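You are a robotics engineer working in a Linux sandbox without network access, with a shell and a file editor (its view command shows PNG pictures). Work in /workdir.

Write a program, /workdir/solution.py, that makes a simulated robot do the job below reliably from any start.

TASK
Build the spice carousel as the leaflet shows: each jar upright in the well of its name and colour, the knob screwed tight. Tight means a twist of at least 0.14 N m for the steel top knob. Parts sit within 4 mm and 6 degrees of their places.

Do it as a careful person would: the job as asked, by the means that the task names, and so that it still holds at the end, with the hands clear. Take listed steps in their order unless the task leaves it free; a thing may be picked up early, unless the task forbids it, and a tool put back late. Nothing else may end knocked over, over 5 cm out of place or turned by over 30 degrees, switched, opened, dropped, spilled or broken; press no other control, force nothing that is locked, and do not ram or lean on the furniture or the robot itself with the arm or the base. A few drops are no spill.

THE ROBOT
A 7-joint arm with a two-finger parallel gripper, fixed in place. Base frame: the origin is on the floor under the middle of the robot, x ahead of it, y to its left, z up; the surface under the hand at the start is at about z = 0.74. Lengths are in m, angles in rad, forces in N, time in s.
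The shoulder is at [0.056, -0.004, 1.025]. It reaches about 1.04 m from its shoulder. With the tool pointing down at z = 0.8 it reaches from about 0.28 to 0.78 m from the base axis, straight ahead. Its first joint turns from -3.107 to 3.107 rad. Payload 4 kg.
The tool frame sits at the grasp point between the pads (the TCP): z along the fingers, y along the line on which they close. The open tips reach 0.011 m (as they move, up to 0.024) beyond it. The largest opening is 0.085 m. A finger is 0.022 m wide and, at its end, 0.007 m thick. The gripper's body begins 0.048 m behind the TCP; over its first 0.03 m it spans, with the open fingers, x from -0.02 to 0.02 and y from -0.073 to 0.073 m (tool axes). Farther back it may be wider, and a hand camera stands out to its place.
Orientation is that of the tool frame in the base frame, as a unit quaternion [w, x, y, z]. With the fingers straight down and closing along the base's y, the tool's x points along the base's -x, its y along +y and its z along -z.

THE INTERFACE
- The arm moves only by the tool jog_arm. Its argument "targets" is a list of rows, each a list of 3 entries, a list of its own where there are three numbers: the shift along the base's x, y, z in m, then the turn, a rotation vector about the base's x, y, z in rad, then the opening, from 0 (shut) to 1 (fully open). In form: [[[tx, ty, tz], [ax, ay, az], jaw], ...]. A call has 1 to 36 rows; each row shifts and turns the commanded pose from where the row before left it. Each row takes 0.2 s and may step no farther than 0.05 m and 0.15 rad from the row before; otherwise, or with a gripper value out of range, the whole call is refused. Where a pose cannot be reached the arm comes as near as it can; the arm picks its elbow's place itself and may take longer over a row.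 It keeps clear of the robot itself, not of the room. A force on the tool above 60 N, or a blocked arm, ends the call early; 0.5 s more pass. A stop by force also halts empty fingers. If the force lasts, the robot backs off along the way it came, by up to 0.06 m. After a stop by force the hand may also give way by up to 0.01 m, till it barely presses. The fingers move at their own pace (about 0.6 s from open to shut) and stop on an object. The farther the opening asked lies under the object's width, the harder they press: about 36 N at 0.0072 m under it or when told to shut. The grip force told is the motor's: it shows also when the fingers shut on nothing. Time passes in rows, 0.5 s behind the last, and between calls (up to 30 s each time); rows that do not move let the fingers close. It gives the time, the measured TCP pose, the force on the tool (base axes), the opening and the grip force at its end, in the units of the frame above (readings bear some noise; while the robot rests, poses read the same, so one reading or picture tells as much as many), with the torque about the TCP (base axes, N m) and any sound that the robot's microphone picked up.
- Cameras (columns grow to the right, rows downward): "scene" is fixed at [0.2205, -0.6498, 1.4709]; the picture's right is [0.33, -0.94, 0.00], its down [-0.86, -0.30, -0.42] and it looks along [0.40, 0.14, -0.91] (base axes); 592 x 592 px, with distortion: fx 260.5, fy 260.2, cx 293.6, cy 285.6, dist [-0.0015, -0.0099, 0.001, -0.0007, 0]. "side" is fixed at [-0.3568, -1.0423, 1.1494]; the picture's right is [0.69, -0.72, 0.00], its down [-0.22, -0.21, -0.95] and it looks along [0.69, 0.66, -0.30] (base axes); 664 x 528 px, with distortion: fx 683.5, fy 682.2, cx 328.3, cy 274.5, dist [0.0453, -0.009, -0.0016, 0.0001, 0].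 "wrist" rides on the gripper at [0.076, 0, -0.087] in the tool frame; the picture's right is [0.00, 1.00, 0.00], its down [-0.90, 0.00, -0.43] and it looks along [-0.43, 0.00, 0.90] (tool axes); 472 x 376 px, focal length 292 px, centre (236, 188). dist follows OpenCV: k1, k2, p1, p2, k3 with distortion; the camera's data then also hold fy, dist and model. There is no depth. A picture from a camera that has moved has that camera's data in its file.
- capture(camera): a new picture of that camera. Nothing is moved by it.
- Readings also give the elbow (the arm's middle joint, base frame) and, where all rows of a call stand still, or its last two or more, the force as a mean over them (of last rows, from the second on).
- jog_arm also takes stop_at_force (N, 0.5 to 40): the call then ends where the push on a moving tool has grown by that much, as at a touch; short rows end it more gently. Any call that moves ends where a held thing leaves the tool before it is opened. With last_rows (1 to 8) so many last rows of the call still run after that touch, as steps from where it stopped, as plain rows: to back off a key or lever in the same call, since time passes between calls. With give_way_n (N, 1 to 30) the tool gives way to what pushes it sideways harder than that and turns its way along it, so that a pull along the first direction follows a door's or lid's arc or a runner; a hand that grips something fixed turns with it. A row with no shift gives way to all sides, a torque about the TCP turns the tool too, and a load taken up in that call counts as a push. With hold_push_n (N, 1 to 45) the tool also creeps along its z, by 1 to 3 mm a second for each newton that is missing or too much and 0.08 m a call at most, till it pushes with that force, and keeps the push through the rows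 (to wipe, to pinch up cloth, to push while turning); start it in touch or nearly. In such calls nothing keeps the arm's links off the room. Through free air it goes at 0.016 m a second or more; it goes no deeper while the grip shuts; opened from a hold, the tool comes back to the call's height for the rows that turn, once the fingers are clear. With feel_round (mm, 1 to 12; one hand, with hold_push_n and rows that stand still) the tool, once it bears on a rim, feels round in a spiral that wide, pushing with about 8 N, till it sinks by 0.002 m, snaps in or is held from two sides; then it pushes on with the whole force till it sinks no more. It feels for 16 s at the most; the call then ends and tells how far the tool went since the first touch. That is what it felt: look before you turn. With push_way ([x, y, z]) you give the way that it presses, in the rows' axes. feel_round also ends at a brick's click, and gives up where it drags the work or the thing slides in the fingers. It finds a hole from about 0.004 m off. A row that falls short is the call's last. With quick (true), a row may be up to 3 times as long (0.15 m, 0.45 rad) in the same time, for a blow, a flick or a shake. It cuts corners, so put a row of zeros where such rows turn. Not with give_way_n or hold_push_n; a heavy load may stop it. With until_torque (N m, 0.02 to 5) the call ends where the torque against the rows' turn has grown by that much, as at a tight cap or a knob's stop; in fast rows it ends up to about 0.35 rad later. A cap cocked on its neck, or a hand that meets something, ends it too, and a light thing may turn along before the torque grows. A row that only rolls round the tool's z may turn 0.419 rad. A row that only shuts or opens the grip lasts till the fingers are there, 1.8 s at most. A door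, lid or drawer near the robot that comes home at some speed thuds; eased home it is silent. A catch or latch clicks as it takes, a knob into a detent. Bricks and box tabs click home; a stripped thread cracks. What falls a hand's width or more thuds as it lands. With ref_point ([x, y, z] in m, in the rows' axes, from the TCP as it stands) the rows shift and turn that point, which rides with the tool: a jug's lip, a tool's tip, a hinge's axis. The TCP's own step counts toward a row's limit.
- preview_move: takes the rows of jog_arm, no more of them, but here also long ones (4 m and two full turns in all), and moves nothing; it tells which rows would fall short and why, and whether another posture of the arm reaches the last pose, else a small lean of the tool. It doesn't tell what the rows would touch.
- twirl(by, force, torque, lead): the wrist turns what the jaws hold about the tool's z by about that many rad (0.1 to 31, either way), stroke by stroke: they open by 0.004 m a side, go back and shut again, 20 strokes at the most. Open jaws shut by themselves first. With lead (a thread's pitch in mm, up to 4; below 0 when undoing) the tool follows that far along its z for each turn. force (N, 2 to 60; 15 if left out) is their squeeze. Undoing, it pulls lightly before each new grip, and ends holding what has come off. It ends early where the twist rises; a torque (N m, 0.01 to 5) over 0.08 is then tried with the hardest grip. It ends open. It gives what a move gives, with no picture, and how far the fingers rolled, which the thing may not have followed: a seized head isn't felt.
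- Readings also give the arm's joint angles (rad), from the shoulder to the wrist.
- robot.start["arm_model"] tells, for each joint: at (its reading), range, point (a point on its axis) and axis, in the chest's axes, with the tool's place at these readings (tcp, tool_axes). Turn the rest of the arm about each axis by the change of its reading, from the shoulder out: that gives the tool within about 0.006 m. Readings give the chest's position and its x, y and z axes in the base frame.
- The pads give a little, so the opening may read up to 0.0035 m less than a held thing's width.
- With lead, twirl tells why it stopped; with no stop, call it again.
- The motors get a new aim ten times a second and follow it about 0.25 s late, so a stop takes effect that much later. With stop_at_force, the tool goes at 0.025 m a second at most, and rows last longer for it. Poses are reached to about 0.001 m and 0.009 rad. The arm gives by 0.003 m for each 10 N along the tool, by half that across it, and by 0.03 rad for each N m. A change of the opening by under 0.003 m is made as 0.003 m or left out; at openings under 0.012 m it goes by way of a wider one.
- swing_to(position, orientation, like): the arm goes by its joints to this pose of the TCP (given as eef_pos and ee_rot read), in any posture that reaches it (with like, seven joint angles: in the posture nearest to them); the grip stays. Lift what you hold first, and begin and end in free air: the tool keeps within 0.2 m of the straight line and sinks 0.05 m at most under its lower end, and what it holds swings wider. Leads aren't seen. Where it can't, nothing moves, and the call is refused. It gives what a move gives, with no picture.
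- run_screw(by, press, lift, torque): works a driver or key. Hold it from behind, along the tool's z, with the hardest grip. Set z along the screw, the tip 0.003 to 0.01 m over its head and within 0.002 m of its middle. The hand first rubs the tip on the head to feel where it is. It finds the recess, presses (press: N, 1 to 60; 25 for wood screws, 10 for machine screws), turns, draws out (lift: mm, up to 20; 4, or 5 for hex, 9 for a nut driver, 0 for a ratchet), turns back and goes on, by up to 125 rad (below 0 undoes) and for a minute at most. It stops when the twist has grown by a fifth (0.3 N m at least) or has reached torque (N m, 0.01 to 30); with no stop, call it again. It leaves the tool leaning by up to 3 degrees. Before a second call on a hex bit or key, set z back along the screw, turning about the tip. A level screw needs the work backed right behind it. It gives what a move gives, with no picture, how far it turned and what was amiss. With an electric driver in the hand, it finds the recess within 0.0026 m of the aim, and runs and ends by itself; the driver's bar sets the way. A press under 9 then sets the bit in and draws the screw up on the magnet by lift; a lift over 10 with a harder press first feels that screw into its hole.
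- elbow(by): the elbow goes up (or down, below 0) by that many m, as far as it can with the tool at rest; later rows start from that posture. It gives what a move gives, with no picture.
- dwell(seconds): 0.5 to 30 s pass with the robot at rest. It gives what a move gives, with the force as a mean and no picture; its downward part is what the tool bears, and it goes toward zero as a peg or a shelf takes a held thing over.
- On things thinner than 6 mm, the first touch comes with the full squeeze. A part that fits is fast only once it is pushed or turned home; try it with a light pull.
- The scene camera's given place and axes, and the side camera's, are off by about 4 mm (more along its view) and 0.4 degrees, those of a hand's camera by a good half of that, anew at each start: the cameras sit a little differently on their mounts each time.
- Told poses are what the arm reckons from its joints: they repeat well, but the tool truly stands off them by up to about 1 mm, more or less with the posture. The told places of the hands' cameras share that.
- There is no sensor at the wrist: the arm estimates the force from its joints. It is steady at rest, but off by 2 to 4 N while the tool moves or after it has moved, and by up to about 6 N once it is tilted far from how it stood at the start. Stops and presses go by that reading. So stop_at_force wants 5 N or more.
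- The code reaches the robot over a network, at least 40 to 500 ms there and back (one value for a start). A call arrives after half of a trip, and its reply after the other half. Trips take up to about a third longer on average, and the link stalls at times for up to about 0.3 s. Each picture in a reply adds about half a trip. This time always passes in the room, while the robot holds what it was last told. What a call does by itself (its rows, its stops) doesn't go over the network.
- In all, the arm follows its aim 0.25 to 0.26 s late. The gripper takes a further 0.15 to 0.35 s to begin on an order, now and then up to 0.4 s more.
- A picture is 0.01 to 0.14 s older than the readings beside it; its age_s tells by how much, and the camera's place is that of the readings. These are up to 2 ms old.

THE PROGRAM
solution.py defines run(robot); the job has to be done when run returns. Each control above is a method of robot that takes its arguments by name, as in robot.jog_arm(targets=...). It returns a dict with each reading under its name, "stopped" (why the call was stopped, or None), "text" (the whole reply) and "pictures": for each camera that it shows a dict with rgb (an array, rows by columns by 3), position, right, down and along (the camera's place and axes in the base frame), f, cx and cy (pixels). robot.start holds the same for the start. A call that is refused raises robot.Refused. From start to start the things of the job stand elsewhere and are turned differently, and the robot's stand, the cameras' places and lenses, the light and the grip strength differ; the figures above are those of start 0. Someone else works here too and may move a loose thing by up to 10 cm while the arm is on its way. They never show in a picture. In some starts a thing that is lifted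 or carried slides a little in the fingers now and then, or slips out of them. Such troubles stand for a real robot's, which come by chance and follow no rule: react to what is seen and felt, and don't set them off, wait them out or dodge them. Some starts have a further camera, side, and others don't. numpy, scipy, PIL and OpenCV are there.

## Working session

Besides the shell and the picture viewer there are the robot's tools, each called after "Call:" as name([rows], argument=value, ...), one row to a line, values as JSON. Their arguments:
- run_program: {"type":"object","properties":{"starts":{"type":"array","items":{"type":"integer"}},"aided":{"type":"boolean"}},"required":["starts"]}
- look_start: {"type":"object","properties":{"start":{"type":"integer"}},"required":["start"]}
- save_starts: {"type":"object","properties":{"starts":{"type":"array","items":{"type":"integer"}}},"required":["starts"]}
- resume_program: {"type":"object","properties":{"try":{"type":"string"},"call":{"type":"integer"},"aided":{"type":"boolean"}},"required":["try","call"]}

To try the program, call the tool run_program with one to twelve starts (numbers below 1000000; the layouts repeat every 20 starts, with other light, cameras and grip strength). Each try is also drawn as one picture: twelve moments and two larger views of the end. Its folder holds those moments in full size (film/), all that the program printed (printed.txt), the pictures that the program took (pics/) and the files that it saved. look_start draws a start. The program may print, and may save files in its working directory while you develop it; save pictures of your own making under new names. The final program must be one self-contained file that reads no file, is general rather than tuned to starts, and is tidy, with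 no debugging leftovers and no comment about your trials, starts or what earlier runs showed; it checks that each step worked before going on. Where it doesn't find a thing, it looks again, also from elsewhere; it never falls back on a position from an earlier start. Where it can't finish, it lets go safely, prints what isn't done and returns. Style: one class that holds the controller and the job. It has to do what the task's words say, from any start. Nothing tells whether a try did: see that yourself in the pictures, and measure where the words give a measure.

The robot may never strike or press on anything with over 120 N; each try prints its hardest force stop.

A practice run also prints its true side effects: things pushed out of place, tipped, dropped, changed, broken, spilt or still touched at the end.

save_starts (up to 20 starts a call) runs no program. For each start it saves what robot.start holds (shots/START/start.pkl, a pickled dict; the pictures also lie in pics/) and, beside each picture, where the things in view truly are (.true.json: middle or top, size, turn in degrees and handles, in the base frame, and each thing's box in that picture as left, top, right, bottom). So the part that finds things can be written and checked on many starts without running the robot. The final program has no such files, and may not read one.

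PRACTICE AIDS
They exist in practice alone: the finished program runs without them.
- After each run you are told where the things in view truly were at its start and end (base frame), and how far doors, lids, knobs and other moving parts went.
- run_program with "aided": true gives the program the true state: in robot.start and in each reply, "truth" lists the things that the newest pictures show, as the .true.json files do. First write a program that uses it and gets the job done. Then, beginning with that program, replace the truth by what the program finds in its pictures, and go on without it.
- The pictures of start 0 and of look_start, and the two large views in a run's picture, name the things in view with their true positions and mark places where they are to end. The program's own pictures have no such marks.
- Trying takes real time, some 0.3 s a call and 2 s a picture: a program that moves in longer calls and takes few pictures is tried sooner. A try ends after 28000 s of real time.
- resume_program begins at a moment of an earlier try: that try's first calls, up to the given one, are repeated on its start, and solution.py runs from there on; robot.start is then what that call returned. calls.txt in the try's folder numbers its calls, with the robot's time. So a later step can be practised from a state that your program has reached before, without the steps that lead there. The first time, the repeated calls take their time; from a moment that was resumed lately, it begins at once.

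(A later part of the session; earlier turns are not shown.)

```bash
cd /workdir; cat dev/vision.py
```

```text
"""Builds the spice carousel: bearing, walnut tier, five jars, spacer, bamboo tier, four jars, knob.

Every part is a solid of revolution of known size. Its pose is found by fitting the edges of
that model to camera pictures, on the board, in the fingers and at its place on the carousel.
"""
import functools
import math
from types import SimpleNamespace as Record

import cv2
import numpy as np
from scipy.optimize import linear_sum_assignment
from scipy.sparse import coo_matrix
from scipy.sparse.csgraph import dijkstra
from scipy.spatial import cKDTree
from scipy.spatial.transform import Rotation

MM = 0.001
EAST, NORTH, UP = np.eye(3)

# The robot.
SHOULDER = np.array([0.06, 0.0, 1.025])
UPPER_ARM, FOREARM, HAND_LENGTH = 0.4208, 0.3143, 0.3095
CAMERA, CAMERA_SLANT = np.array([0.076, 0.0, -0.087]), 0.44
FULL_OPENING = 85 * MM

# The work place. The leaflet stands somewhere behind the board and leans back.
TABLE_TOP, BOARD_THICKNESS = 0.74, 12 * MM
LEAFLET_GAP, LEAFLET_SLOPE, LEAFLET_HEIGHT = 12 * MM, 2.8, 0.29

# The leaflet: its steps, each tier's spices (the first faces the front) and heights over the base's foot.
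SPICES = {"walnut tier": ("chili", "cayenne", "turmeric", "sumac", "pepper"),
          "bamboo tier": ("thyme", "juniper", "salt", "clove")}
STEPS = (("bearing",), ("walnut tier",), SPICES["walnut tier"], ("spacer",), ("bamboo tier",),
         SPICES["bamboo tier"], ("knob",))
SEATS = {"bearing": 14 * MM, "walnut tier": 23 * MM, "spacer": 55 * MM, "bamboo tier": 107 * MM, "knob": 140 * MM}
WELL_DEPTH, THREAD_LENGTH, THREAD_PITCH_MM, KNOB_TORQUE = 10 * MM, 8 * MM, 1.25, 0.2
COLOURS = {"chili": (0.90, 0.35, 0.32), "cayenne": (1.08, 0.62, 0.28), "turmeric": (1.06, 0.93, 0.38),
           "sumac": (0.68, 0.45, 0.82), "pepper": (0.33, 0.31, 0.32), "thyme": (0.45, 0.70, 0.38),
           "juniper": (0.41, 0.53, 0.94), "salt": (1.03, 1.05, 1.09), "clove": (0.64, 0.44, 0.31)}

# Moving: margins, and lengths of one row.
PLAY, BACK_OFF, CARRY_GAP = 12 * MM, 45 * MM, 20 * MM
FREE_PACE, CARRY_PACE, GUARDED_PACE, TOUCH_PACE = 45 * MM, 15 * MM, 5 * MM, 1.5 * MM
TOUCH_FORCE = 8
RELIEF_HALF, RELIEF_CELL = np.array([0.8, 0.5]), 2 * MM

# Seeing: the share of a part's edges that must show for it to be found, or to be still in its place.
FOUND, IN_PLACE = 0.48, 0.35
TILE = 48 * MM


# ---------------------------------------------------------------- geometry

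def unit(v):
    return v / np.linalg.norm(v)


def turn(vector):
    return Rotation.from_rotvec(np.array(vector, float)).as_matrix()


def turn_between(start, goal):
    """The rotation vector, in base axes, that takes one orientation to another."""
    return Rotation.from_matrix(goal @ start.T).as_rotvec()


def heading(angle):
    return np.array([math.cos(angle), math.sin(angle), 0.0])


def bearing_of(vector):
    return math.atan2(vector[1], vector[0])


def wrap(angle):
    return (angle + math.pi) % (2 * math.pi) - math.pi


def flat_distance(a, b):
    return math.hypot(a[0] - b[0], a[1] - b[1])


def pointing(axis):
    """The least rotation that takes the vertical to the given axis."""
    side = np.cross(UP, axis)
    size = np.linalg.norm(side)
    return turn((side / size if size > 1e-9 else EAST) * math.atan2(size, axis[2]))


def lean_of(part):
    return math.acos(min(1.0, max(-1.0, part.rot[2, 2])))


def square(half, step):
    """Level offsets that cover a square."""
    ticks = np.arange(-int(half / step), int(half / step) + 1) * step
    return np.array([[x, y, 0.0] for x in ticks for y in ticks])


# ---------------------------------------------------------------- the parts (sizes in mm)

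def ring(x, y, radius, z):
    angle = np.linspace(0, 2 * math.pi, 96 if radius > 40 else 48, endpoint=False)
    return MM * np.c_[x + radius * np.cos(angle), y + radius * np.sin(angle), np.full(len(angle), z)]


def make_shape(solids, creases=(), grip=None, wells=()):
    """solids: (x, y, bore radius, convex profile of (radius, height)); creases: (x, y, radius, height)."""
    drums = MM * np.array([[x, y, max(r for r, _ in profile), bore, profile[0][1], profile[-1][1]]
                           for x, y, bore, profile in solids])
    slices = np.array([[x, y, z, np.interp(z, *np.array(profile).T[::-1])] for x, y, _, profile in solids
                       for z in np.linspace(profile[0][1], profile[-1][1], 5)])
    return Record(solids=[np.vstack([ring(x, y, r, z) for r, z in profile]) for x, y, _, profile in solids],
                  creases=[ring(*crease) for crease in creases], drums=drums, slices=MM * slices,
                  cloud=np.vstack([ring(x, y, r, z)[::2] for x, y, z, top in slices for r in np.arange(top, 5, -12)]),
                  radius=drums[:, 2].max(), height=drums[:, 5].max(), grip=grip,
                  wells=[MM * np.array([x, y, 4.0]) for x, y in wells])


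def make_grip(width, height, depth, tilts, aside=0):
    """The part's axis at this height lies between the pads, depth behind their tips and aside from their middle."""
    return Record(width=MM * width, height=MM * height, depth=MM * depth, aside=MM * aside, tilts=tilts)


def make_tier(count):
    wells = [60 * heading(2 * math.pi * k / count)[:2] for k in range(count)]
    solids = [(0, 0, 6.3, [(85.7, 0.3), (85.7, 3.8)]), (0, 0, 6.3, [(14.8, 4), (14.8, 32)])]
    solids += [(x, y, 20.8, [(24.1, 3.8), (24.1, 13.8)]) for x, y in wells]
    creases = [(0, 0, 6.2, 32)]
    for x, y in wells:
        creases += [(x, y, 20.8, 13.8), (x, y, 19.7, 4.6)]
    return make_shape(solids, creases, make_grip(30, 25, 11, (0, 0.3, 0.6, 0.87, 1.0)), wells)


def make_board(length, width):
    corners = MM * np.array([[1, 1, 0], [-1, 1, 0], [-1, -1, 0], [1, -1, 0]]) * [length / 2, width / 2, 0]
    return Record(solids=[], creases=[corners], drums=np.zeros((0, 6)), wells=[], half=corners[0, :2],
                  radius=np.linalg.norm(corners[0]), height=0.0)


BOARD = make_board(880, 320)
BASE = make_shape([(0, 0, 0, [(68, 0), (70.1, 2.3), (70.1, 7.7), (30, 14)]),
                   (0, 0, 0, [(6, 14), (6, 139), (4, 141)]), (0, 0, 0, [(4, 141), (4, 152), (3, 153)])])
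SLIM_TILTS = (0, 0.2, -0.2, 0.4, -0.4, 0.65, -0.65, 0.9, 1.15)
BEARING = make_shape([(0, 0, 6.3, [(24.8, 0), (25.8, 1), (25.8, 8.3), (24.8, 9)])], [(0, 0, 7.6, 9)],
                     make_grip(52, 1.2, 0, (0.87, 1.0, 0.6, 0.3), aside=-11))
SPACER = make_shape([(0, 0, 6.3, [(11.2, 0), (12.3, 1.1), (12.3, 51.5), (11.8, 52)])],
                    [(0, 0, 6.5, 51.5), (0, 0, 6.5, 0.5)], make_grip(25, 41, 5, SLIM_TILTS))
KNOB = make_shape([(0, 0, 0, [(11.8, 17), (14.8, 25.5), (15, 43.5), (12, 48.3)]),
                   (0, 0, 0, [(11, 0), (11.9, 0.9), (11.8, 17)])], [(0, 0, 12, 48.3)],
                  make_grip(30, 35, 7, SLIM_TILTS))
JAR_BODY = [(0, 0, 0, [(18.5, 0), (19.7, 1.5), (19.9, 56), (18.4, 58)])]
JAR = make_shape(JAR_BODY, [], make_grip(40, 49, 12, SLIM_TILTS))
LIDDED_JAR = make_shape(JAR_BODY, [(0, 0, 18.2, 58)])
WALNUT, BAMBOO, BARE_TIER = make_tier(5), make_tier(4), make_tier(0)
SHAPES = {"base": BASE, "walnut tier": WALNUT, "bamboo tier": BAMBOO, **dict.fromkeys(COLOURS, JAR),
          "spacer": SPACER, "bearing": BEARING, "knob": KNOB}


def make_part(name, shape, pos, rot=None):
    return Record(name=name, shape=shape, pos=np.array(pos, float), rot=np.eye(3) if rot is None else rot)


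def copy_of(part):
    return Record(**vars(part))


def middle(part):
    return part.pos + part.rot[:, 2] * part.shape.height / 2


def points_of(part):
    return part.shape.cloud @ part.rot.T + part.pos


def turn_about(parts, pivot, spin):
    for part in parts:
        part.pos, part.rot = pivot + spin @ (part.pos - pivot), spin @ part.rot


def flipped(part):
    other = copy_of(part)
    turn_about([other], middle(part), turn(math.pi * part.rot[:, 0]))
    return other


def overlap(part, other):
    """The share of the part that lies inside the other one."""
    local, drums = (points_of(part) - other.pos) @ other.rot, other.shape.drums
    off = np.linalg.norm(local[:, None, :2] - drums[:, :2], axis=2)
    within = (local[:, 2:] > drums[:, 4] + MM) & (local[:, 2:] < drums[:, 5] - MM)
    return (within & (off < drums[:, 2] - MM) & (off > drums[:, 3])).any(1).mean()


# ---------------------------------------------------------------- the hand

def tip_reach(gap):
    """How far the finger tips stand beyond the TCP at this opening."""
    return math.sqrt(0.05715 ** 2 - (gap / 2 - 0.0054) ** 2) - 0.0325


def hand_blocks(gap):
    """The hand as prisms in the tool frame: (x from, x to, four y-z corners), the fingers first."""
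    h, t = gap / 2 / MM, tip_reach(gap) / MM
    blocks = []
    for s in (1, -1):
        for x, corners in ((11, [(h, t), (h + 7, t), (h + 7, t - 38), (h, t - 38)]),
                           (11, [(h + 7, t - 6), (h + 13, t - 6), (h + 13, t - 38), (h + 7, t - 38)]),
                           (15, [(h, t - 36), (h + 15, t - 36), (h + 33, t - 44), (h, t - 50)]),
                           (20, [(h, t - 39), (h + 33, t - 44), (73, -80), (6, -65)])):
            blocks.append((-x, x, [(s * y, z) for y, z in corners]))
    for x0, x1, y, z0, z1 in ((-20, 20, 20, -48, -95), (-38, 38, 38, -95, -200), (-53, -30, 15, -82, -121),
                              (66, 99, 13, -82, -116), (35, 70, 6, -103, -126), (35, 79, 47, -137, -166),
                              (-46, 46, 46, -200, -350)):
        blocks.append((x0, x1, [(-y, z0), (y, z0), (y, z1), (-y, z1)]))
    return [MM * np.array([[[x, y, z] for y, z in corners] for x in (x0, x1)]) for x0, x1, corners in blocks]


@functools.lru_cache(maxsize=None)
def hand_points(gap):
    """Points that fill the hand, in the tool frame, with a margin round all but the fingers."""
    points = []
    for index, block in enumerate(hand_blocks(gap)):
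        cube = block[:, [0, 1, 3, 2]].reshape(2, 2, 2, 3)
        cube = cube + 4 * MM * (index >= 8) * np.sign(cube - cube.mean((0, 1, 2)))
        sizes = [np.linalg.norm(np.diff(cube, axis=k), axis=3).max() for k in range(3)]
        ticks = [np.linspace(0, 1, 2 + int(size / (7 * MM if index < 12 else 14 * MM))) for size in sizes]
        points.append(np.einsum("ia,jb,kc,abcd->ijkd", *(np.c_[1 - t, t] for t in ticks), cube).reshape(-1, 3))
    return np.vstack(points)


# ---------------------------------------------------------------- pictures

def edge_field(image, faint=None):
    """The direction of the edge at each pixel, as a doubled angle that fades where the edge is faint."""
    gx, gy = cv2.Sobel(image, -1, 1, 0) / 8, cv2.Sobel(image, -1, 0, 1) / 8
    power = (gx * gx + gy * gy).sum(2)
    faint = faint or max(2.0, 1.5 * math.sqrt(np.percentile(power, 30)))
    return np.dstack([(gx * gx - gy * gy).sum(2), 2 * (gx * gy).sum(2)]) / (power + 2 * faint ** 2)[..., None], faint


def make_view(picture, hand=None):
    """A picture ready for edge fitting; hand is the tool's (place, axes, opening) for the wrist camera."""
    rgb = np.asarray(picture["rgb"], np.float32)[:, :, :3]
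    image = cv2.GaussianBlur(rgb, (0, 0), 0.7)
    field, faint = edge_field(image)
    view = Record(rgb=rgb, image=image, field=cv2.GaussianBlur(field, (0, 0), 0.6), faint=faint, hand=hand,
                  told_pos=np.array(picture["position"], float),
                  told_axes=np.array([picture[k] for k in ("right", "down", "along")], float),
                  focal=np.array([picture["f"], picture.get("fy", picture["f"])], float),
                  centre=np.array([picture["cx"], picture["cy"]], float) - 0.5,
                  dist=np.array(picture.get("dist", np.zeros(5)), float),
                  clear=np.zeros(rgb.shape[:2], np.uint8))
    view.clear[3:-3, 3:-3] = 1
    return view


def aim(view, mount):
    """Sets the camera's pose: the told one, shifted and turned in the camera's axes by the mount's error."""
    view.pos = view.told_pos + mount[:3] @ view.told_axes
    view.axes = turn(mount[3:]).T @ view.told_axes


def project(view, points):
    local = (points - view.pos) @ view.axes.T
    flat = np.clip(local[..., :2] / np.maximum(local[..., 2:], 0.01), -1.8, 1.8)
    if view.dist.any():
        k1, k2, p1, p2, k3 = view.dist
        x, y = flat[..., 0], flat[..., 1]
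        r2 = x * x + y * y
        radial = 1 + r2 * (k1 + r2 * (k2 + r2 * k3))
        flat = np.stack([x * radial + 2 * p1 * x * y + p2 * (r2 + 2 * x * x),
                         y * radial + 2 * p2 * x * y + p1 * (r2 + 2 * y * y)], -1)
    return flat * view.focal + view.centre


def pixels(view, uv):
    rows, columns = view.clear.shape
    return (np.clip(uv[..., 1] + 0.5, 0, rows - 1).astype(np.intp),
            np.clip(uv[..., 0] + 0.5, 0, columns - 1).astype(np.intp))


def blot(view, points, mask, margin=2):
    """Takes the outline of a convex body, and a margin of pixels round it, out of a mask."""
    hull = cv2.convexHull(np.round(project(view, points)).astype(np.int32))
    cv2.fillConvexPoly(mask, hull, 0)
    cv2.polylines(mask, [hull], True, 0, 2 * margin + 1)


def hide_fingers(view):
    place, axes, gap = view.hand
    for block in hand_blocks(gap)[:8]:
        blot(view, block.reshape(-1, 3) @ axes.T + place, view.clear)


def hidden_by(part, points, eye, own=None):
    """Which points the part hides from the eye; own tells the solid on whose outline each point lies."""
    start, end = (points - part.pos) @ part.rot, (eye - part.pos) @ part.rot
    ray = (end - start)[:, None]
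    drums = part.shape.drums
    slack = -0.4 * MM if own is not None else 0.6 * MM
    rise = np.where(np.abs(ray[..., 2]) < 1e-9, 1e-9, ray[..., 2])
    low, high = (drums[:, 4] - slack - start[:, 2:]) / rise, (drums[:, 5] + slack - start[:, 2:]) / rise
    enter, leave = np.maximum(np.minimum(low, high), 0), np.minimum(np.maximum(low, high), 1)
    off, run = start[:, None, :2] - drums[:, :2], ray[..., :2]
    nearest = np.clip(-(off * run).sum(2) / ((run * run).sum(2) + 1e-12), enter, leave)
    near, first, last = (np.linalg.norm(off + t[..., None] * run, axis=2) for t in (nearest, enter, leave))
    hit = (leave > enter) & (near < drums[:, 2] + slack) & (np.maximum(first, last) > drums[:, 3] - slack)
    if own is not None:
        hit &= own[:, None] != np.arange(len(drums))
    return hit.any(1)


def edges_of(part, view, others=(), spacing=3.0):
    """Points on the edges that the part shows to the camera, and each edge's normal in the picture."""
    points, normals, own = [], [], []
    count = len(part.shape.solids)
    for index, loop in enumerate(part.shape.solids + part.shape.creases):
        loop = loop @ part.rot.T + part.pos
        uv = project(view, loop)
        order = cv2.convexHull(uv.astype(np.float32), returnPoints=False)[:, 0]
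        order = np.append(order, order[0])
        steps = np.diff(uv[order], axis=0)
        lengths = np.hypot(steps[:, 0], steps[:, 1]) + 1e-9
        ends = np.cumsum(lengths)
        marks = np.arange(spacing / 2, ends[-1], spacing)
        k = np.searchsorted(ends, marks)
        back = ((ends[k] - marks) / lengths[k])[:, None]
        points.append(loop[order[k]] * back + loop[order[k + 1]] * (1 - back))
        normals.append(steps[k, ::-1] * [1, -1] / lengths[k, None])
        own.append(np.full(len(k), index if index < count else -1))
    points, normals, own = np.vstack(points), np.vstack(normals), np.concatenate(own)
    shown = ~hidden_by(part, points, view.pos, own)
    for other in others:
        if other.name != part.name and len(other.shape.drums):
            shown &= ~hidden_by(other, points, view.pos)
    return points[shown], normals[shown]


def open_edges(part, view, others):
    points, normals = edges_of(part, view, others)
    keep = view.clear[pixels(view, project(view, points))] > 0
    return points[keep], normals[keep]


def edge_offsets(view, uv, normals, reach):
    """How far along each normal the nearest strong edge lies, in pixels, and that edge's weight."""
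    ticks = np.arange(-reach - 1, reach + 1.01, 0.5)
    grid = (uv[:, None] + ticks[:, None] * normals[:, None]).astype(np.float32)
    profile = cv2.remap(view.image, grid[..., 0], grid[..., 1], cv2.INTER_CUBIC, borderMode=cv2.BORDER_REPLICATE)
    slope, ticks = np.linalg.norm(profile[:, 2:] - profile[:, :-2], axis=2), ticks[1:-1]
    before, at, after = slope[:, :-2], slope[:, 1:-1], slope[:, 2:]
    merit = np.sqrt(at) * np.exp(-0.5 * (ticks[1:-1] / reach) ** 2) * ((at >= before) & (at > after))
    rows, best = np.arange(len(uv)), merit.argmax(1)
    before, at, after = before[rows, best], at[rows, best], after[rows, best]
    offset = ticks[1:-1][best] + 0.25 * (before - after) / np.minimum(before - 2 * at + after, -1e-6)
    offset = np.clip(offset, -reach - 0.5, reach + 0.5)
    along = view.field[pixels(view, uv + offset[:, None] * normals)]
    agree = (along * doubled(normals)).sum(1) > 0.7 * np.linalg.norm(along, axis=1)
    return offset, (merit[rows, best] > 0) * agree * at ** 2 / (at ** 2 + (2 * view.faint) ** 2)


def doubled(normals):
    return np.c_[normals[:, 0] ** 2 - normals[:, 1] ** 2, 2 * normals[:, 0] * normals[:, 1]]


def edge_votes(part, views, others):
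    """For each of six sides of the part, how many edge points the pictures bear out and how many are open to view."""
    borne, count = np.zeros(6), np.zeros(6)
    for view in views:
        points, normals = open_edges(part, view, others)
        if len(points):
            offset, weight = edge_offsets(view, project(view, points), normals, 1.5)
            outward = normals @ view.axes[:2]
            side = np.floor(np.arctan2(outward[:, 1], outward[:, 0]) * 3 / math.pi).astype(int) % 6
            borne += np.bincount(side, np.minimum(1.0, 1.5 * weight) * np.exp(-0.5 * (offset / 0.9) ** 2), 6)
            count += np.bincount(side, minlength=6)
    return borne, count


def support(part, views, others=()):
    """The share of the part's open edge points that the pictures bear out, and how many are open to view."""
    borne, count = edge_votes(part, views, others)
    return borne.sum() / max(count.sum(), 1), count.sum()


def evidence(part, views, others):
    """How surely the pictures show the part from all its sides, from 0 to 1."""
    borne, count = edge_votes(part, views, others)
    return (borne / (count + 1)).mean()


def freedom(parts, shift=(0, 0, 0), spin=(0, 0, 0), spread=0.01):
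    """One way in which parts may move in a fit (a turn is about the first one's middle), and how far."""
    return Record(parts=parts, shift=np.array(shift, float), spin=np.array(spin, float), spread=spread)


def sliding(part, spread=0.01):
    ways = [freedom([part], EAST, spread=spread), freedom([part], NORTH, spread=spread)]
    if part.shape.wells or part.shape is BOARD or lean_of(part) > 0.3:
        ways.append(freedom([part], spin=UP, spread=0.1))
    return ways


def tipping(part, rise, lean):
    return [freedom([part], UP, spread=rise)] + [freedom([part], spin=part.rot[:, k], spread=lean) for k in (0, 1)]


def refine(views, ways, others=(), mount=None, reaches=(3, 2, 1.5, 1.5, 1.5)):
    """Moves the parts along the given ways, and corrects the camera's mount if given, till the edges fit."""
    parts = list({id(part): part for way in ways for part in way.parts}.values())
    spreads = np.array([way.spread for way in ways] + ([3 * MM] * 3 + [0.007] * 3) * (mount is not None))
    moved = np.zeros(len(spreads))
    for reach in reaches:
        rows, offsets, weights = [np.zeros((0, len(spreads)))], [np.zeros(0)], [np.zeros(0)]
        for view in views:
            for part in parts:
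                points, normals = open_edges(part, view, others)
                if not len(points):
                    continue
                uv = project(view, points)
                pull = np.stack([((project(view, points + 1e-5 * e) - uv) * normals).sum(1) / 1e-5
                                 for e in np.eye(3)], 1)
                row = np.zeros((len(points), len(spreads)))
                for column, way in enumerate(ways):
                    if any(part is one for one in way.parts):
                        speed = way.shift + np.cross(way.spin, points - middle(way.parts[0]))
                        row[:, column] = (pull * speed).sum(1)
                if mount is not None:
                    row[:, -6:] = -np.c_[pull @ view.axes.T, np.cross(points - view.pos, pull) @ view.axes.T]
                offset, weight = edge_offsets(view, uv, normals, reach)
                rows.append(row)
                offsets.append(offset)
                weights.append(weight)
        rows, offsets, weights = np.vstack(rows), np.concatenate(offsets), np.concatenate(weights)
        step = np.zeros(len(spreads))
        for scale in (reach, 0.6 * reach, 0.35 * reach, 0.35 * reach):
            robust = weights / (1 + ((offsets - rows @ step) / scale) ** 2) ** 2
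            step = np.linalg.solve(rows.T @ (rows * robust[:, None]) + np.diag(spreads ** -2.0),
                                   rows.T @ (offsets * robust) - moved / spreads ** 2)
        moved += step
        for way, amount in zip(ways, step):
            turn_about(way.parts, middle(way.parts[0]), turn(way.spin * amount))
            for part in way.parts:
                part.pos = part.pos + way.shift * amount
        if mount is not None:
            mount += step[-6:]
            for view in views:
                aim(view, mount)
    return moved
```

```bash
cd /workdir; cat dev/find.py dev/plan.py; sed -n 255,294p dev/job.py
```

```text
# ---------------------------------------------------------------- finding things

def sample(view, points):
    """The colours at the points, and which of the points lie in the usable picture."""
    at = pixels(view, project(view, points))
    return view.image[at], (view.clear[at] > 0) & ((points - view.pos) @ view.axes[2] > 0.02)


def find_board(views, level):
    """The grey board, by its outline against the warmer table top; its y axis points to the robot."""
    cell, band = 5 * MM, 3
    plan = square(1.2, cell) + level * UP
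    size = math.isqrt(len(plan))
    warmth, seen = np.zeros(len(plan)), np.zeros(len(plan))
    for view in views:
        colour, usable = sample(view, plan)
        warmth += usable * np.clip((colour[:, 0] - colour[:, 2]) / (colour.sum(1) + 30), -0.05, 0.25)
        seen += usable
    warmth = np.where(seen > 0, warmth / np.maximum(seen, 1), 0.1).reshape(size, size).T.astype(np.float32)
    length, width = np.round(2 * BOARD.half / cell).astype(int) + 1
    outer = np.pad(np.zeros((width, length), np.float32), band, constant_values=1)
    inner = np.pad(np.pad(np.zeros((width - 2 * band, length - 2 * band), np.float32), band, constant_values=1), band)
    kernel = outer / outer.sum() - inner / inner.sum()
    best = (-1.0, 0.0, None)
    for degrees in np.arange(0, 180, 1.5):
        warp = cv2.getRotationMatrix2D((size // 2, size // 2), degrees, 1)
        match = cv2.filter2D(cv2.warpAffine(warmth, warp, (size, size)), -1, kernel)
        _, contrast, _, spot = cv2.minMaxLoc(match)
        if contrast > best[0]:
            best = (contrast, math.radians(degrees), (np.array(spot) - size // 2) * cell)
    contrast, angle, spot = best
    centre = turn(angle * UP) @ [*spot, level]
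    if heading(angle + math.pi / 2) @ centre > 0:
        angle += math.pi
    return make_part("board", BOARD, centre, turn(angle * UP)), contrast


def inset(board, points):
    """How far inside the board's edge the points lie."""
    return (BOARD.half - np.abs((points - board.pos) @ board.rot)[..., :2]).min(-1)


def unexplained(view, parts):
    """The sharp edges that no known part accounts for, smeared a little, and in a third layer where they may show."""
    lines = np.zeros_like(view.clear)
    for part in parts:
        lines[pixels(view, project(view, edges_of(part, view, parts, 1.0)[0]))] = 1
    mask = (view.clear * (1 - cv2.dilate(lines, np.ones((5, 5), np.uint8)))).astype(np.float32)
    field, _ = edge_field(view.image - cv2.GaussianBlur(view.image, (0, 0), 2), view.faint)
    return cv2.GaussianBlur(np.dstack([field * mask[..., None], mask]), (0, 0), 1.6)


def scan(part, offsets, views, clues):
    """The part at that one of the offsets where its edges match the unexplained ones best, with its score."""
    total, count = np.zeros(len(offsets)), np.zeros(len(offsets))
    part = copy_of(part)
    part.pos, offsets = part.pos + np.median(offsets, axis=0), offsets - np.median(offsets, axis=0)
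    for view, clue in zip(views, clues):
        size = part.shape.radius * view.focal[0] / np.linalg.norm(middle(part) - view.pos)
        if (np.abs(project(view, offsets + middle(part)) - view.centre) < view.centre + size).all(1).any():
            points, normals = edges_of(part, view, (), max(1.5, size / 5))
            seen = clue[pixels(view, project(view, points + offsets[:, None]))]
            total += np.einsum("mnk,nk->m", seen[..., :2], doubled(normals)) / len(points)
            count += seen[..., 2].mean(1)
    scores = total / (count + 0.5)
    part.pos = part.pos + offsets[scores.argmax()]
    return scores.max(), part


def stances(shape, leans):
    """The orientations that a shape may have at these leans."""
    slim = shape.height > 2 * shape.radius
    for lean in leans:
        if slim or lean < 0.7:
            count = 1 + int(math.sin(lean) * (16 if slim else 24))
            sweep = math.pi if lean > 1.5 and shape is not KNOB else 2 * math.pi
            yield from (turn(lean * heading(sweep * k / count)) for k in range(count))


def resting_guesses(shape, leans, spots, board, heights):
    """Parts at these leans, each with offsets that rest it on the relief round a spot, or sunk a little into it."""
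    slides = square(TILE / 2, 3.4 * MM)
    for rot in stances(shape, leans):
        for spot in spots:
            part = make_part("", shape, spot - rot[:, 2] * shape.height / 2, rot)
            points = points_of(part) + slides[:, None]
            under = heights[cells(board, points)]
            rises = (under - points[..., 2]).max(1)
            for sink in (0, 5 * MM, 10 * MM) if len(leans) > 2 and under.max() > board.pos[2] + MM else (0,):
                yield part, slides + (rises - sink)[:, None] * UP


def candidates(guesses, views, clues, count):
    """The best matching poses, well apart from each other, among parts that are each tried at many offsets."""
    chosen = []
    for _, part in sorted((scan(*guess, views, clues) for guess in guesses), key=lambda item: -item[0]):
        ends = [(part.pos - one.pos, middle(part) - middle(one)) for one in chosen]
        if len(chosen) < count and all(np.abs(shift).max() > 8 * MM for shift in ends):
            chosen.append(part)
    return chosen


def spin_to_wells(group, views, others):
    """Turns a tier, the first of the group, and what it bears till the rims of its wells fit the pictures."""
    tier, best = group[0], (-1.0, 0.0)
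    half = math.pi / len(tier.shape.wells)
    for angle in np.arange(-half, half, 0.035):
        trial = copy_of(tier)
        trial.rot = tier.rot @ turn(angle * UP)
        best = max(best, (support(trial, views, others)[0], angle))
    turn_about(group, tier.pos, turn(best[1] * tier.rot[:, 2]))


def open_colours(view, points, parts):
    """The colours at those points that the camera sees."""
    colours, usable = sample(view, points)
    for part in parts:
        usable &= ~hidden_by(part, points, view.pos)
    return colours[usable]


def tint(points, views, board, parts):
    """The colour of a patch as a share of the grey of the board near it; None where no picture shows it."""
    ground = square(0.13, 0.01) + [*points.mean(0)[:2], board.pos[2]]
    ground = ground[inset(board, ground) > 5 * MM]
    shares = []
    for view in views:
        colours, greys = open_colours(view, points, parts), open_colours(view, ground, parts)
        if len(colours) and len(greys) > 10:
            shares.append(colours / np.percentile(greys, 70, axis=0))
    return np.median(np.vstack(shares), axis=0) if shares else None


def mismatch(shade, spice):
    """How unlike a spice's colour a tint is, allowing for more or less light and for white glare."""
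    if shade is None:
        return 0.7
    colour = np.array(COLOURS[spice])
    error = shade - (0.9 * colour + 0.08)
    spread = 0.04 ** 2 * np.eye(3) + 0.22 ** 2 * np.outer(colour, colour) + 0.14 ** 2
    return math.log1p(error @ np.linalg.solve(spread, error) / 3)


def lid_mismatches(jar, spices, views, board, others):
    """For each spice, how unlike its colour the top and the side of the jar's lid are."""
    patches = ring(0, 0, 14, 59), np.vstack([ring(0, 0, 20.7, 49.5), ring(0, 0, 20.7, 52)])
    shades = [tint(patch @ jar.rot.T + jar.pos, views, board, [*others, jar]) for patch in patches]
    return [sum(mismatch(shade, spice) for shade in shades) for spice in spices]


def name_jars(jars, spices, views, board, parts):
    """Names the jars by the colours of their lids, which also tell which end of a lying jar is its top."""
    readings = [[jar, flipped(jar)] if lean_of(jar) > 0.9 else [jar] * 2 for jar in jars]
    costs = np.array([[lid_mismatches(one, spices, views, board, [part for part in parts if part is not jar])
                       for one in pair] for jar, pair in zip(jars, readings)])
    for row, column in zip(*linear_sum_assignment(costs.min(1))):
        jars[row].name, best = spices[column], readings[row][costs[row, :, column].argmin()]
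        jars[row].pos, jars[row].rot = best.pos, best.rot


def name_wells(tier, spices, views, board, parts):
    """Which well of the tier, by the colour of its floor, is for which spice."""
    wells = tier.shape.wells
    shades = [tint((ring(0, 0, 14, 1) + well) @ tier.rot.T + tier.pos, views, board, parts) for well in wells]
    _, order = linear_sum_assignment([[mismatch(shade, spice) for spice in spices] for shade in shades])
    return {spices[k]: well for k, well in zip(order, wells)}


# ---------------------------------------------------------------- the arm and its ways

def downward(facing, tilt=0.0):
    """The tool pointing down with its camera on the side that it faces, then tilted toward that side."""
    c, s = math.cos(facing), math.sin(facing)
    return np.array([[c, s, 0], [s, -c, 0], [0, 0, -1.0]]) @ turn(tilt * NORTH)


def posture(pos, rot):
    """The joint angles for a tool pose, with the elbow up and the wrist bent down."""
    wrist = pos - HAND_LENGTH * rot[:, 2] - SHOULDER
    span = np.linalg.norm(wrist)
    bend = math.acos(np.clip((span ** 2 - UPPER_ARM ** 2 - FOREARM ** 2) / (2 * UPPER_ARM * FOREARM), -1, 1))
    lift = math.acos(wrist[2] / span) - math.atan2(FOREARM * math.sin(bend), UPPER_ARM + FOREARM * math.cos(bend))
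    hand = (turn(bearing_of(wrist) * UP) @ turn((lift + bend) * NORTH)).T @ rot
    return np.array([bearing_of(wrist), lift, 0.0, bend, -bearing_of(hand[:, 2]),
                     math.acos(np.clip(hand[2, 2], -1, 1)), math.atan2(hand[2, 1], hand[2, 0])])


def reachable(pos, rot, reserve=0.0):
    """Whether the arm takes this pose with every joint off its limits and the wrist never straight."""
    low, high = np.array([0.3, -2.1, 0.2, -2.85]), np.array([2.45, 2.1, 2.0, 2.85])
    joints = posture(pos, rot)[3:]
    return bool(((joints > low + reserve) & (joints < high - reserve)).all())


def blend(start, goal, shares):
    """Orientations on the way from one tool pose to another that don't wind up the last joint."""
    ends = []
    for pos, rot in (start, goal):
        slant = pointing(-rot[:, 2])
        swing = posture(pos, rot)[0]
        facing = swing + wrap(bearing_of((slant.T @ rot)[:, 0]) - swing)
        ends.append(np.r_[facing, turn_between(np.eye(3), downward(facing).T @ rot)])
    mixes = [ends[0] + share * (ends[1] - ends[0]) for share in shares]
    return [downward(mix[0]) @ turn(mix[1:]) for mix in mixes]


def cells(board, points):
    """Where the points lie on a relief, as rows and columns."""
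    index = np.round(((points - board.pos) @ board.rot[:, :2] + RELIEF_HALF) / RELIEF_CELL).astype(np.intp)
    index = np.clip(index, 0, np.round(2 * RELIEF_HALF / RELIEF_CELL).astype(np.intp))
    return index[..., 1], index[..., 0]


def relief(board, parts, margin):
    """A map of how high things stand, each widened by the margin; the leaflet leans back behind the board."""
    x, y = np.meshgrid(*(np.arange(-half, half + RELIEF_CELL / 2, RELIEF_CELL) for half in RELIEF_HALF))
    ground = board.pos[2] - BOARD_THICKNESS * ((np.abs(x) > BOARD.half[0]) | (np.abs(y) > BOARD.half[1]))
    ground += np.clip((-y - BOARD.half[1] - LEAFLET_GAP) * LEAFLET_SLOPE, 0, LEAFLET_HEIGHT)
    columns = []
    for part in parts:
        centres, radii = part.shape.slices[:, :3] @ part.rot.T + part.pos, part.shape.slices[:, 3]
        columns += zip(centres[:, 2] + radii * math.sin(lean_of(part)), *cells(board, centres), radii)
    tops = np.zeros(x.shape, np.float32)
    for top, row, column, radius in sorted(columns):
        cv2.circle(tops, (int(column), int(row)), round((radius + margin) / RELIEF_CELL), float(top), -1)
    return np.maximum(ground, tops)


def headroom(heights, board, points):
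    return (points[:, 2] - heights[cells(board, points)]).min()


def route(board, heights, start, goal):
    """Level points from start to goal that keep, where they can, over the bare board."""
    step = 12 * MM
    x, y = np.meshgrid(*(np.arange(-half - 0.1, half + 0.1, step) for half in BOARD.half))
    nodes = np.c_[x.ravel(), y.ravel()] @ board.rot[:, :2].T + board.pos
    first, second = cKDTree(nodes).query_pairs(2.3 * step, output_type="ndarray").T
    probes = np.linspace(nodes[first], nodes[second], 7)
    tolls = (1 + 150 * np.clip(heights[cells(board, probes)] - board.pos[2], 0, 0.1) + 8 * (inset(board, probes) < 0.02)
             + 20 * (np.linalg.norm((probes - SHOULDER)[..., :2], axis=2) > 0.67))
    costs = np.linalg.norm(nodes[first] - nodes[second], axis=1) * (tolls[1:] + tolls[:-1]).mean(0)
    graph = coo_matrix((costs, (first, second)), shape=(len(nodes),) * 2)
    source, node = (np.linalg.norm((nodes - end)[:, :2], axis=1).argmin() for end in (goal, start))
    _, toward_goal = dijkstra(graph, directed=False, indices=source, return_predecessors=True)
    points = [start[:2]]
    while node != source and toward_goal[node] != source:
        node = toward_goal[node]
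        points.append(nodes[node, :2])
    points = np.array(points + [goal[:2]])
    points[1:-1] = (points[:-2] + 2 * points[1:-1] + points[2:]) / 4
    lengths = np.r_[0, np.cumsum(np.linalg.norm(np.diff(points, axis=0), axis=1))]
    marks = np.linspace(0, lengths[-1], 3 + int(lengths[-1] / step))
    return np.c_[np.interp(marks, lengths, points[:, 0]), np.interp(marks, lengths, points[:, 1]), 0 * marks]


def grasp_pose(part, facing, tilt):
    """The tool pose that holds the part, with facing and tilt taken in the part's own axes."""
    grip = part.shape.grip
    rot = part.rot @ downward(facing, tilt)
    return part.pos + grip.height * part.rot[:, 2] - rot @ [grip.aside, 0, tip_reach(grip.width) - grip.depth], rot


def backed_off(pos, rot):
    return pos - BACK_OFF * rot[:, 2], rot


def raised(pos, rot, height):
    return np.array([pos[0], pos[1], max(pos[2], height)]), rot
        for tier in tiers:
            spin_to_wells([tier], views, self.parts.values())
        return [(self.settle(tier, views), tier) for tier in tiers]

    def adopt(self, found, views):
        """Takes the found parts, best first, as the missing ones; jars and wells are told apart by colour."""
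        taken = []
        for part in found:
            wanted = sum(SHAPES[name] is part.shape for name in self.missing())
            rivals = [*self.parts.values(), *taken]
            if (wanted > sum(one.shape is part.shape for one in taken)
                    and all(max(overlap(part, one), overlap(one, part)) < 0.08 for one in rivals)):
                taken.append(part)
        for index, part in enumerate(taken):
            part.name = f"found {index}"
        everything = [*self.parts.values(), *taken]
        jars, spices = [part for part in taken if part.shape is JAR], [n for n in self.missing() if n in COLOURS]
        if jars:
            name_jars(jars, spices, views, self.board, everything)
        for part in taken:
            if part.shape is not JAR:
                part.name = next(name for name, shape in SHAPES.items() if shape is part.shape)
            if part.name in SPICES:
                part.wells = name_wells(part, SPICES[part.name], views, self.board, everything)
            self.parts[part.name] = part

    def refit(self, part, view):
        """Fits a resting part's place to one picture, and tells whether the part is there."""
        others = self.others(part.name)
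        refine([view], sliding(part, 5 * MM), others, reaches=(7, 5, 3, 2, 1.5))
        return support(part, [view], others)[0] > FOUND

    def is_gone(self, part, view):
        """Whether the picture has the part's place in plain view and doesn't show the part there."""
        trial, others = copy_of(part), self.others(part.name)
        refine([view], sliding(trial, 1.5 * MM), others, reaches=(2.5, 1.5))
        share, count = support(trial, [view], others)
        return count > 30 and share < IN_PLACE

    def inspect(self):
```

```bash
cd /workdir; cat dev/dbg.py dev/lib.py dev/mk.sh dev/ed.py dev/a9.py; sed -n 1,40p runs/008_start28/out.txt | cut -c1-200 | sed -n 9,26p; sed -n 9,30p runs/008_start30/out.txt | cut -c1-250
```

```text
# ======== development logging (not part of the final program)
import pickle as _pk, time as _tm, traceback as _tb
_f = open('out.txt', 'w'); _LOG = []; _T = {}; _J = [None]; _now = [0.0]
def print(*a): _f.write('%6.1f ' % _now[0] + ' '.join(map(str, a)) + '\n'); _f.flush()
np.set_printoptions(suppress=True, precision=4, linewidth=200)
_TN = {'base': 'carousel base', 'bearing': 'steel bearing', 'spacer': 'black spacer', 'knob': 'steel top knob', **{n: n + ' jar' for n in COLOURS}}
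def _err(p):
    t = _T.get(_TN.get(p.name, p.name))
    if not t: return ''
    return 'err%s tilt %s/%.0f' % (((middle(p) - t['centre']) * 1000).round(1), t['tilt'], math.degrees(lean_of(p))) + (' yaw %s' % t['yaw'] if p.shape.wells else '')
class _R:
    def __init__(s, r): s._r = r; s.Refused = r.Refused; s.start = r.start; s.n = {}; s.calls = 0
    def __getattr__(s, k):
        def f(**kw):
            r = getattr(s._r, k)(**kw); j = _J[0]; s.calls += 1
            _now[0] = r.get('time', _now[0])
            if k == 'capture':
                cam = kw['camera']; s.n[cam] = s.n.get(cam, 0) + 1
                for t in r.get('truth', []):
                    o = _T.get(t['name'])
                    if o and np.linalg.norm(np.array(o['centre']) - t['centre']) > 0.004 and t['name'] != _TN.get(j._cur, j._cur): print('  TRUTH moved', t['name'], o['centre'], o['yaw'], '->', t['centre'], t['yaw'], t['tilt'])
                    _T[t['name']] = t
                _LOG.append(dict(cam=cam, k=s.n[cam], time=_now[0], where=[x.name for x in _tb.extract_stack()[-5:-1]], hand=(j.pos, j.rot, j.gap), joints=j.joints, elbow=getattr(j, 'elbow', None), mount=j.mount.copy(), call=s.calls, built=list(j.built), held=j.held and j.held.part.name,
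                                 board=j.board and (j.board.pos, j.board.rot), parts={n: (p.pos, p.rot, getattr(p, 'wells', None)) for n, p in j.parts.items()}, truth=dict(_T)))
                _pk.dump(_LOG, open('log.pkl', 'wb'))
            elif k != 'jog_arm' or r.get('stopped') or r.get('heard'):
                print('   ', k, r.get('eef_pos'), 'F', r.get('wrist_force'), 'gap', r.get('finger_gap'), (r.get('stopped') or '')[:60], r.get('heard') or '', r.get('fingers rolled') or '')
            return r
        return f
def _wrap(name, show):
    g = getattr(CarouselBuilder, name)
    def f(s, *a, **k):
        t = _tm.process_time(); r = g(s, *a, **k); m = show(s, r, *a, **k)
        if m == getattr(s, '_said', None): m = None
        s._said = m or getattr(s, '_said', None)
        if m: print(' ', name, m, '(%.1fs)' % (_tm.process_time() - t))
        return r
    setattr(CarouselBuilder, name, f)
def _sup(s, p, v): return '%.2f/%d' % support(p, v, s.others(p.name)) if len(v) < 2 else '%.2f' % evidence(p, v, s.others(p.name))
_wrap('refit', lambda s, r, p, v, *a: f'{p.name} {r} {_sup(s, p, [v])} {_err(p)}')
_wrap('fit_carousel', lambda s, r, v, *a: f'{r} {_sup(s, s.parts[s.top_plate()], v)} {_err(s.parts[s.top_plate()])}')
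_wrap('refit_held', lambda s, r, v: f'{_sup(s, s.held.part, [v])} off {(s.held.offset * 1000).round(1)} {_err(s.held.part)}')
_wrap('lower', lambda s, r, *a: 'short %.1f' % (r * 1000))
_wrap('pick', lambda s, r, *a: f'gap {s.gap} q {s.joints.round(2)} nominal {posture(s.pos, s.rot).round(2)}')
_wrap('carry', lambda s, r, *a: f'q {s.joints.round(2)} nominal {posture(s.pos, s.rot).round(2)}')
_wrap('plan', lambda s, r, p, *a, **k: f'{p.name} ' + (str(r and (round(r.facing, 2), r.tilt, round(bearing_of(r.spin[:, 0]), 2)))))
_wrap('calibrate', lambda s, r, v: f'{(s.mount * 1000).round(1)} level {s.board.pos[2]:.4f}')
_wrap('confirm', lambda s, r, v: f'missing {s.missing()} built {len(s.built)} ' + ' '.join(n[:4] + _sup(s, p, v) for n, p in s.parts.items()))
_wrap('search', lambda s, r, v, leans, *a, **k: s._was != s.missing() and (setattr(s, '_was', s.missing()) or f'{len(leans)} missing {s.missing()}') or (s.missing() and f'{len(leans)} still {s.missing()}'))
_wrap('survey', lambda s, r: '; '.join(f'{n} {p.pos.round(3)} {_err(p)}' for n, p in s.parts.items() if lean_of(p) > 0.05 or (_T and np.linalg.norm(middle(p) - _T.get(_TN.get(n, n), dict(centre=middle(p)))['centre']) > 0.0022)) or 'ok')
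_inst = CarouselBuilder.install
def _install(s, name):
    s._cur = name; print('INSTALL', name); return _inst(s, name)
CarouselBuilder.install = _install; CarouselBuilder._cur = ''; CarouselBuilder._was = None
def run(robot):
    j = _J[0] = CarouselBuilder(_R(robot))
    print('wall', _tm.strftime('%H:%M:%S'))
    try: j.build(); print('wall', _tm.strftime('%H:%M:%S'), 'cpu %.0f' % _tm.process_time())
    except Exception: print(_tb.format_exc()); raise
import sys,time,pickle,json; sys.path.insert(0,'/workdir/dev')
exec(compile(''.join(open(f'/workdir/dev/{n}.py').read() for n in ('vision','find','plan','job')),'/workdir/solution.py','exec'))
from data import load; from geo import loadcam; from sheet import sheet
np.set_printoptions(suppress=True,precision=4,linewidth=180)
_t=open('/workdir/dev/tv.py').read(); exec(_t[_t.index('def q2R'):_t.index('def calibrated')])
TN = {'base': 'carousel base', 'bearing': 'steel bearing', 'spacer': 'black spacer', 'knob': 'steel top knob','walnut tier':'walnut tier','bamboo tier':'bamboo tier', **{n: n + ' jar' for n in COLOURS}}
def start_of(s): return pickle.load(open(f'/workdir/shots/{s}/start.pkl','rb'))
def truth_job(s):
    """a job whose world is the true one of the layout"""
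    st=start_of(s); j=CarouselBuilder(Record(start=st,Refused=KeyboardInterrupt)); T={}
    for c in ('scene','side','wrist'):
        for t in json.load(open(f'/workdir/shots/{s}/pics/000_{c}.true.json'))['things']: T[t['name']]=t
    for n,tn in TN.items():
        t=T[tn]; p=j.parts[n]=make_part(n,SHAPES[n],[*t['centre'][:2],0.752],turn(UP*np.radians(t['yaw']-90)))
        if n in SPICES: p.wells=dict(zip(SPICES[n],p.shape.wells))
    R=turn(UP*np.radians(T['carousel base']['yaw']+180)); j.board=make_part('board',BOARD,j.parts['base'].pos+R@[0,0.04,0],R)
    return j
import glob, os
class Run:
    """a logged run: entries, their views and the job's state at each"""
    def __init__(s, d):
        s.d = d if os.path.isdir(d) else '/workdir/runs/' + d
        s.log = pickle.load(open(s.d + '/log.pkl', 'rb'))
        files = sorted(f for f in glob.glob(s.d + '/pics/*.png') if not os.path.basename(f).startswith('000'))
        files = files[len(files) - len(s.log):]
        for e, f in zip(s.log, files): e['file'] = f; assert e['cam'] in f, (f, e['cam'])
    def show(s, a=0, b=None):
        for i, e in list(enumerate(s.log))[a:b]: print(i, round(e['time']), e['cam'], '/'.join(e['where'][:-1]), e['held'] or '', len(e['built']))
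    def at(s, t): return min(range(len(s.log)), key=lambda i: abs(s.log[i]['time'] - t))
    def view(s, i, mount=None):
        e = s.log[i]; v = make_view(loadcam(e['file']), e['hand'] if e['cam'] == 'wrist' else None)
        aim(v, (e['mount'] if mount is None else mount) * (e['cam'] == 'wrist'))
        if v.hand: hide_fingers(v)
        return v
    def job(s, i):
        e = s.log[i]; j = CarouselBuilder(Record(start=start_of(0), Refused=KeyboardInterrupt))
        j.pos, j.rot, j.gap = e['hand']; j.joints = e['joints']; j.mount = e['mount'].copy(); j.built = list(e['built'])
        if e['board']: j.board = make_part('board', BOARD, *e['board'])
        for n, (p, r, w) in e['parts'].items():
            j.parts[n] = make_part(n, SHAPES[n], p, r.copy())
            if w: j.parts[n].wells = w
        if e['held']:
            p = j.parts[e['held']]; j.held = Record(part=p, offset=(p.pos - j.pos) @ j.rot, axes=j.rot.T @ p.rot, origin=(j.pos, j.rot))
        return j
    def err(s, i, p):
        t = s.log[i]['truth'].get(TN[p.name]); return t and ((middle(p) - t['centre']) * 1000).round(1)
def crop(v, im, c, r=70, k=2):
    u = (project(v, c) * k).astype(int); x, y = np.clip(u[0], r * k, im.shape[1] - r * k), np.clip(u[1], r * k, im.shape[0] - r * k)
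    return im[y - r * k:y + r * k, x - r * k:x + r * k]
#!/bin/bash
cd /workdir; cat dev/vision.py dev/find.py dev/plan.py dev/job.py "$@" > solution.py; python -m py_compile solution.py && wc -l solution.py
def sub(p, *pairs):
    p='/workdir/dev/'+p; s=open(p).read()
    for a,b in pairs:
        assert s.count(a)==1,(p,s.count(a),a)
        s=s.replace(a,b)
    open(p,'w').write(s)
def between(p,a,b,new):
    p='/workdir/dev/'+p; s=open(p).read(); i=s.index(a); k=s.index(b,i); open(p,'w').write(s[:i]+new+s[k:])
from lib import *
def first(R):
    """replays the first survey of a run"""
    j=R.job(0); j.parts={}; j.board=None; j.mount[:]=0
    idx=[i for i,e in enumerate(R.log[:14]) if 'tour' in e['where'] and len(e['built'])==1 and e['time']<R.log[1]['time']+80 and not e['mount'].any()]
    q=[[R.view(i) for i in idx[:6]],[R.view(i) for i in idx[6:]]]
    j.locate_board=lambda: find_board([R.view(0)],TABLE_TOP+BOARD_THICKNESS)[0]
    allv=q[0]+q[1]
    j.tour=lambda st: q.pop(0)
    t=time.time(); j.survey()
    print(R.d,len(idx),'%.0fs'%(time.time()-t),(j.mount*1000).round(1),' '.join('%s %.2f %.1f'%(n[:4],evidence(p,allv,j.others(n)),np.abs(R.err(idx[-1],p)).max()) for n,p in j.parts.items()))
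if __name__=='__main__':
    for rn in sys.argv[1:]: first(Run(rn))
  59.2   fit_carousel True 0.88 err[ 0.  -0.2  0.8] tilt 0/0 (0.1s)
  59.2   confirm missing [] built 1 base0.88 bamb0.78 waln0.76 chil0.89 spac0.89 clov0.88 suma0.88 caye0.84 pepp0.84 thym0.82 juni0.83 knob0.76 bear0.76 turm0.80 salt0.75 (2.8s)
  59.2   survey ok (24.7s)
  59.2 INSTALL bearing
  59.2   plan bearing (3.84, 0.87, 0.0) (0.3s)
  84.0   refit bearing True 0.76/67 err[ 0.5 -0.3  1.8] tilt 0/0 (0.0s)
  85.9   refit bearing True 0.83/117 err[ 0.6 -0.3  1.8] tilt 0/0 (0.0s)
  94.1   pick gap 0.0513 q [ 0.24  1.25  0.87  1.38 -0.1   1.23 -2.03] nominal [-0.19  1.09  0.    1.35  0.64  1.38 -2.61] (0.2s)
  95.4   refit_held 0.75/130 off [-12.2   0.   23. ] err[0.5 0.3 1.2] tilt 0/0 (0.0s)
  99.8   refit_held 0.62/131 off [-12.2   0.   23. ] err[0.6 0.7 1.2] tilt 0/0 (0.0s)
 103.3   carry q [-0.12  1.11  0.96  0.94  0.03  1.48 -1.71] nominal [-0.45  0.99  0.    0.92  0.77  1.65 -2.1 ] (0.3s)
 103.3   refit_held 0.78/130 off [-13.7   0.   25.8] err[-0.4 -0.4 -2.3] tilt 0/0 (0.0s)
 116.1     jog_arm [0.4635, -0.4345, 0.7914] F [-0.2, -1.7, 1.9] gap 0.0513 stopped in row 16: the force on the tool changed by as much   
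 116.1   lower short -3.0 (0.0s)
 121.3   fit_carousel True 0.87/192 err[ 0.3 -0.2  0.8] tilt 0/0 (0.0s)
 121.3   refit bearing True 0.86/59 err[0.1 0.2 1.8] tilt 0/0 (0.0s)
 121.3 INSTALL walnut tier
 121.3   plan walnut tier (4.71, 0.87, 0.0) (0.5s)
  49.7   confirm missing [] built 1 base0.86 waln0.74 bamb0.74 chil0.86 pepp0.85 spac0.85 clov0.84 thym0.83 caye0.82 suma0.83 bear0.76 juni0.81 knob0.74 turm0.69 salt0.64 (2.9s)
  49.7   survey salt [ 0.168 -0.71   0.754] err[ 1.7 -1.   1.6] tilt 0/0 (22.0s)
  49.7 INSTALL bearing
  49.7   plan bearing (3.84, 0.87, 0.0) (0.3s)
  73.6   refit bearing True 0.85/68 err[-0.2  0.7  2.1] tilt 0/0 (0.0s)
  75.2   refit bearing True 0.79/117 err[0.3 0.8 2.1] tilt 0/0 (0.0s)
  84.9 Setback: the fingers closed to 0.0640 m, which isn't the bearing
  94.3     swing_to [0.4248, -0.2081, 1.0446] F [0.5, -0.4, 0.7] gap 0.0851   
 108.2   fit_carousel True 0.85 err[ 0.3 -0.3  1.1] tilt 0/0 (0.1s)
 108.2   confirm missing ['bearing'] built 1 base0.85 waln0.75 bamb0.75 chil0.88 pepp0.84 spac0.83 clov0.85 thym0.82 caye0.81 suma0.81 juni0.84 knob0.70 turm0.72 salt0.64 (1.8s)
 108.2   survey ok (3.8s)
 108.2 INSTALL bearing
 108.2   plan bearing (1.4, 0.87, -0.52) (0.3s)
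 116.5   refit bearing True 0.82/68 err[ 0.5 -0.   2.1] tilt 0/0 (0.0s)
 118.1   refit bearing True 0.76/116 err[ 0.3 -0.2  2.1] tilt 0/0 (0.0s)
 126.5   pick gap 0.052 q [-1.08  1.17 -0.47  1.32 -0.28  1.25  2.32] nominal [-0.84  1.1   0.    1.33 -0.66  1.38  2.59] (0.3s)
 127.7   refit_held 0.61/133 off [-11.7   0.   22.2] err[0.2 0.2 1.4] tilt 0/0 (0.0s)
 134.3   refit_held 0.67/132 off [-11.7   0.   22.2] err[ 0.1 -0.1  1.2] tilt 0/0 (0.0s)
 136.4   carry q [-1.34  1.07 -0.39  0.8  -0.44  1.66  2.  ] nominal [-1.21  1.04  0.    0.81 -0.74  1.75  2.12] (0.3s)
 136.4   refit_held 0.58/133 off [-11.7   0.   22.2] err[-0.4 -0.   1.5] tilt 0/0 (0.0s)
 148.7     jog_arm [0.4464, -0.4415, 0.7909] F [-0.3, -3.2, 1.1] gap 0.052 stopped in row 15: the force on the tool changed by as much   
 148.7   lower short 0.0 (0.0s)
```

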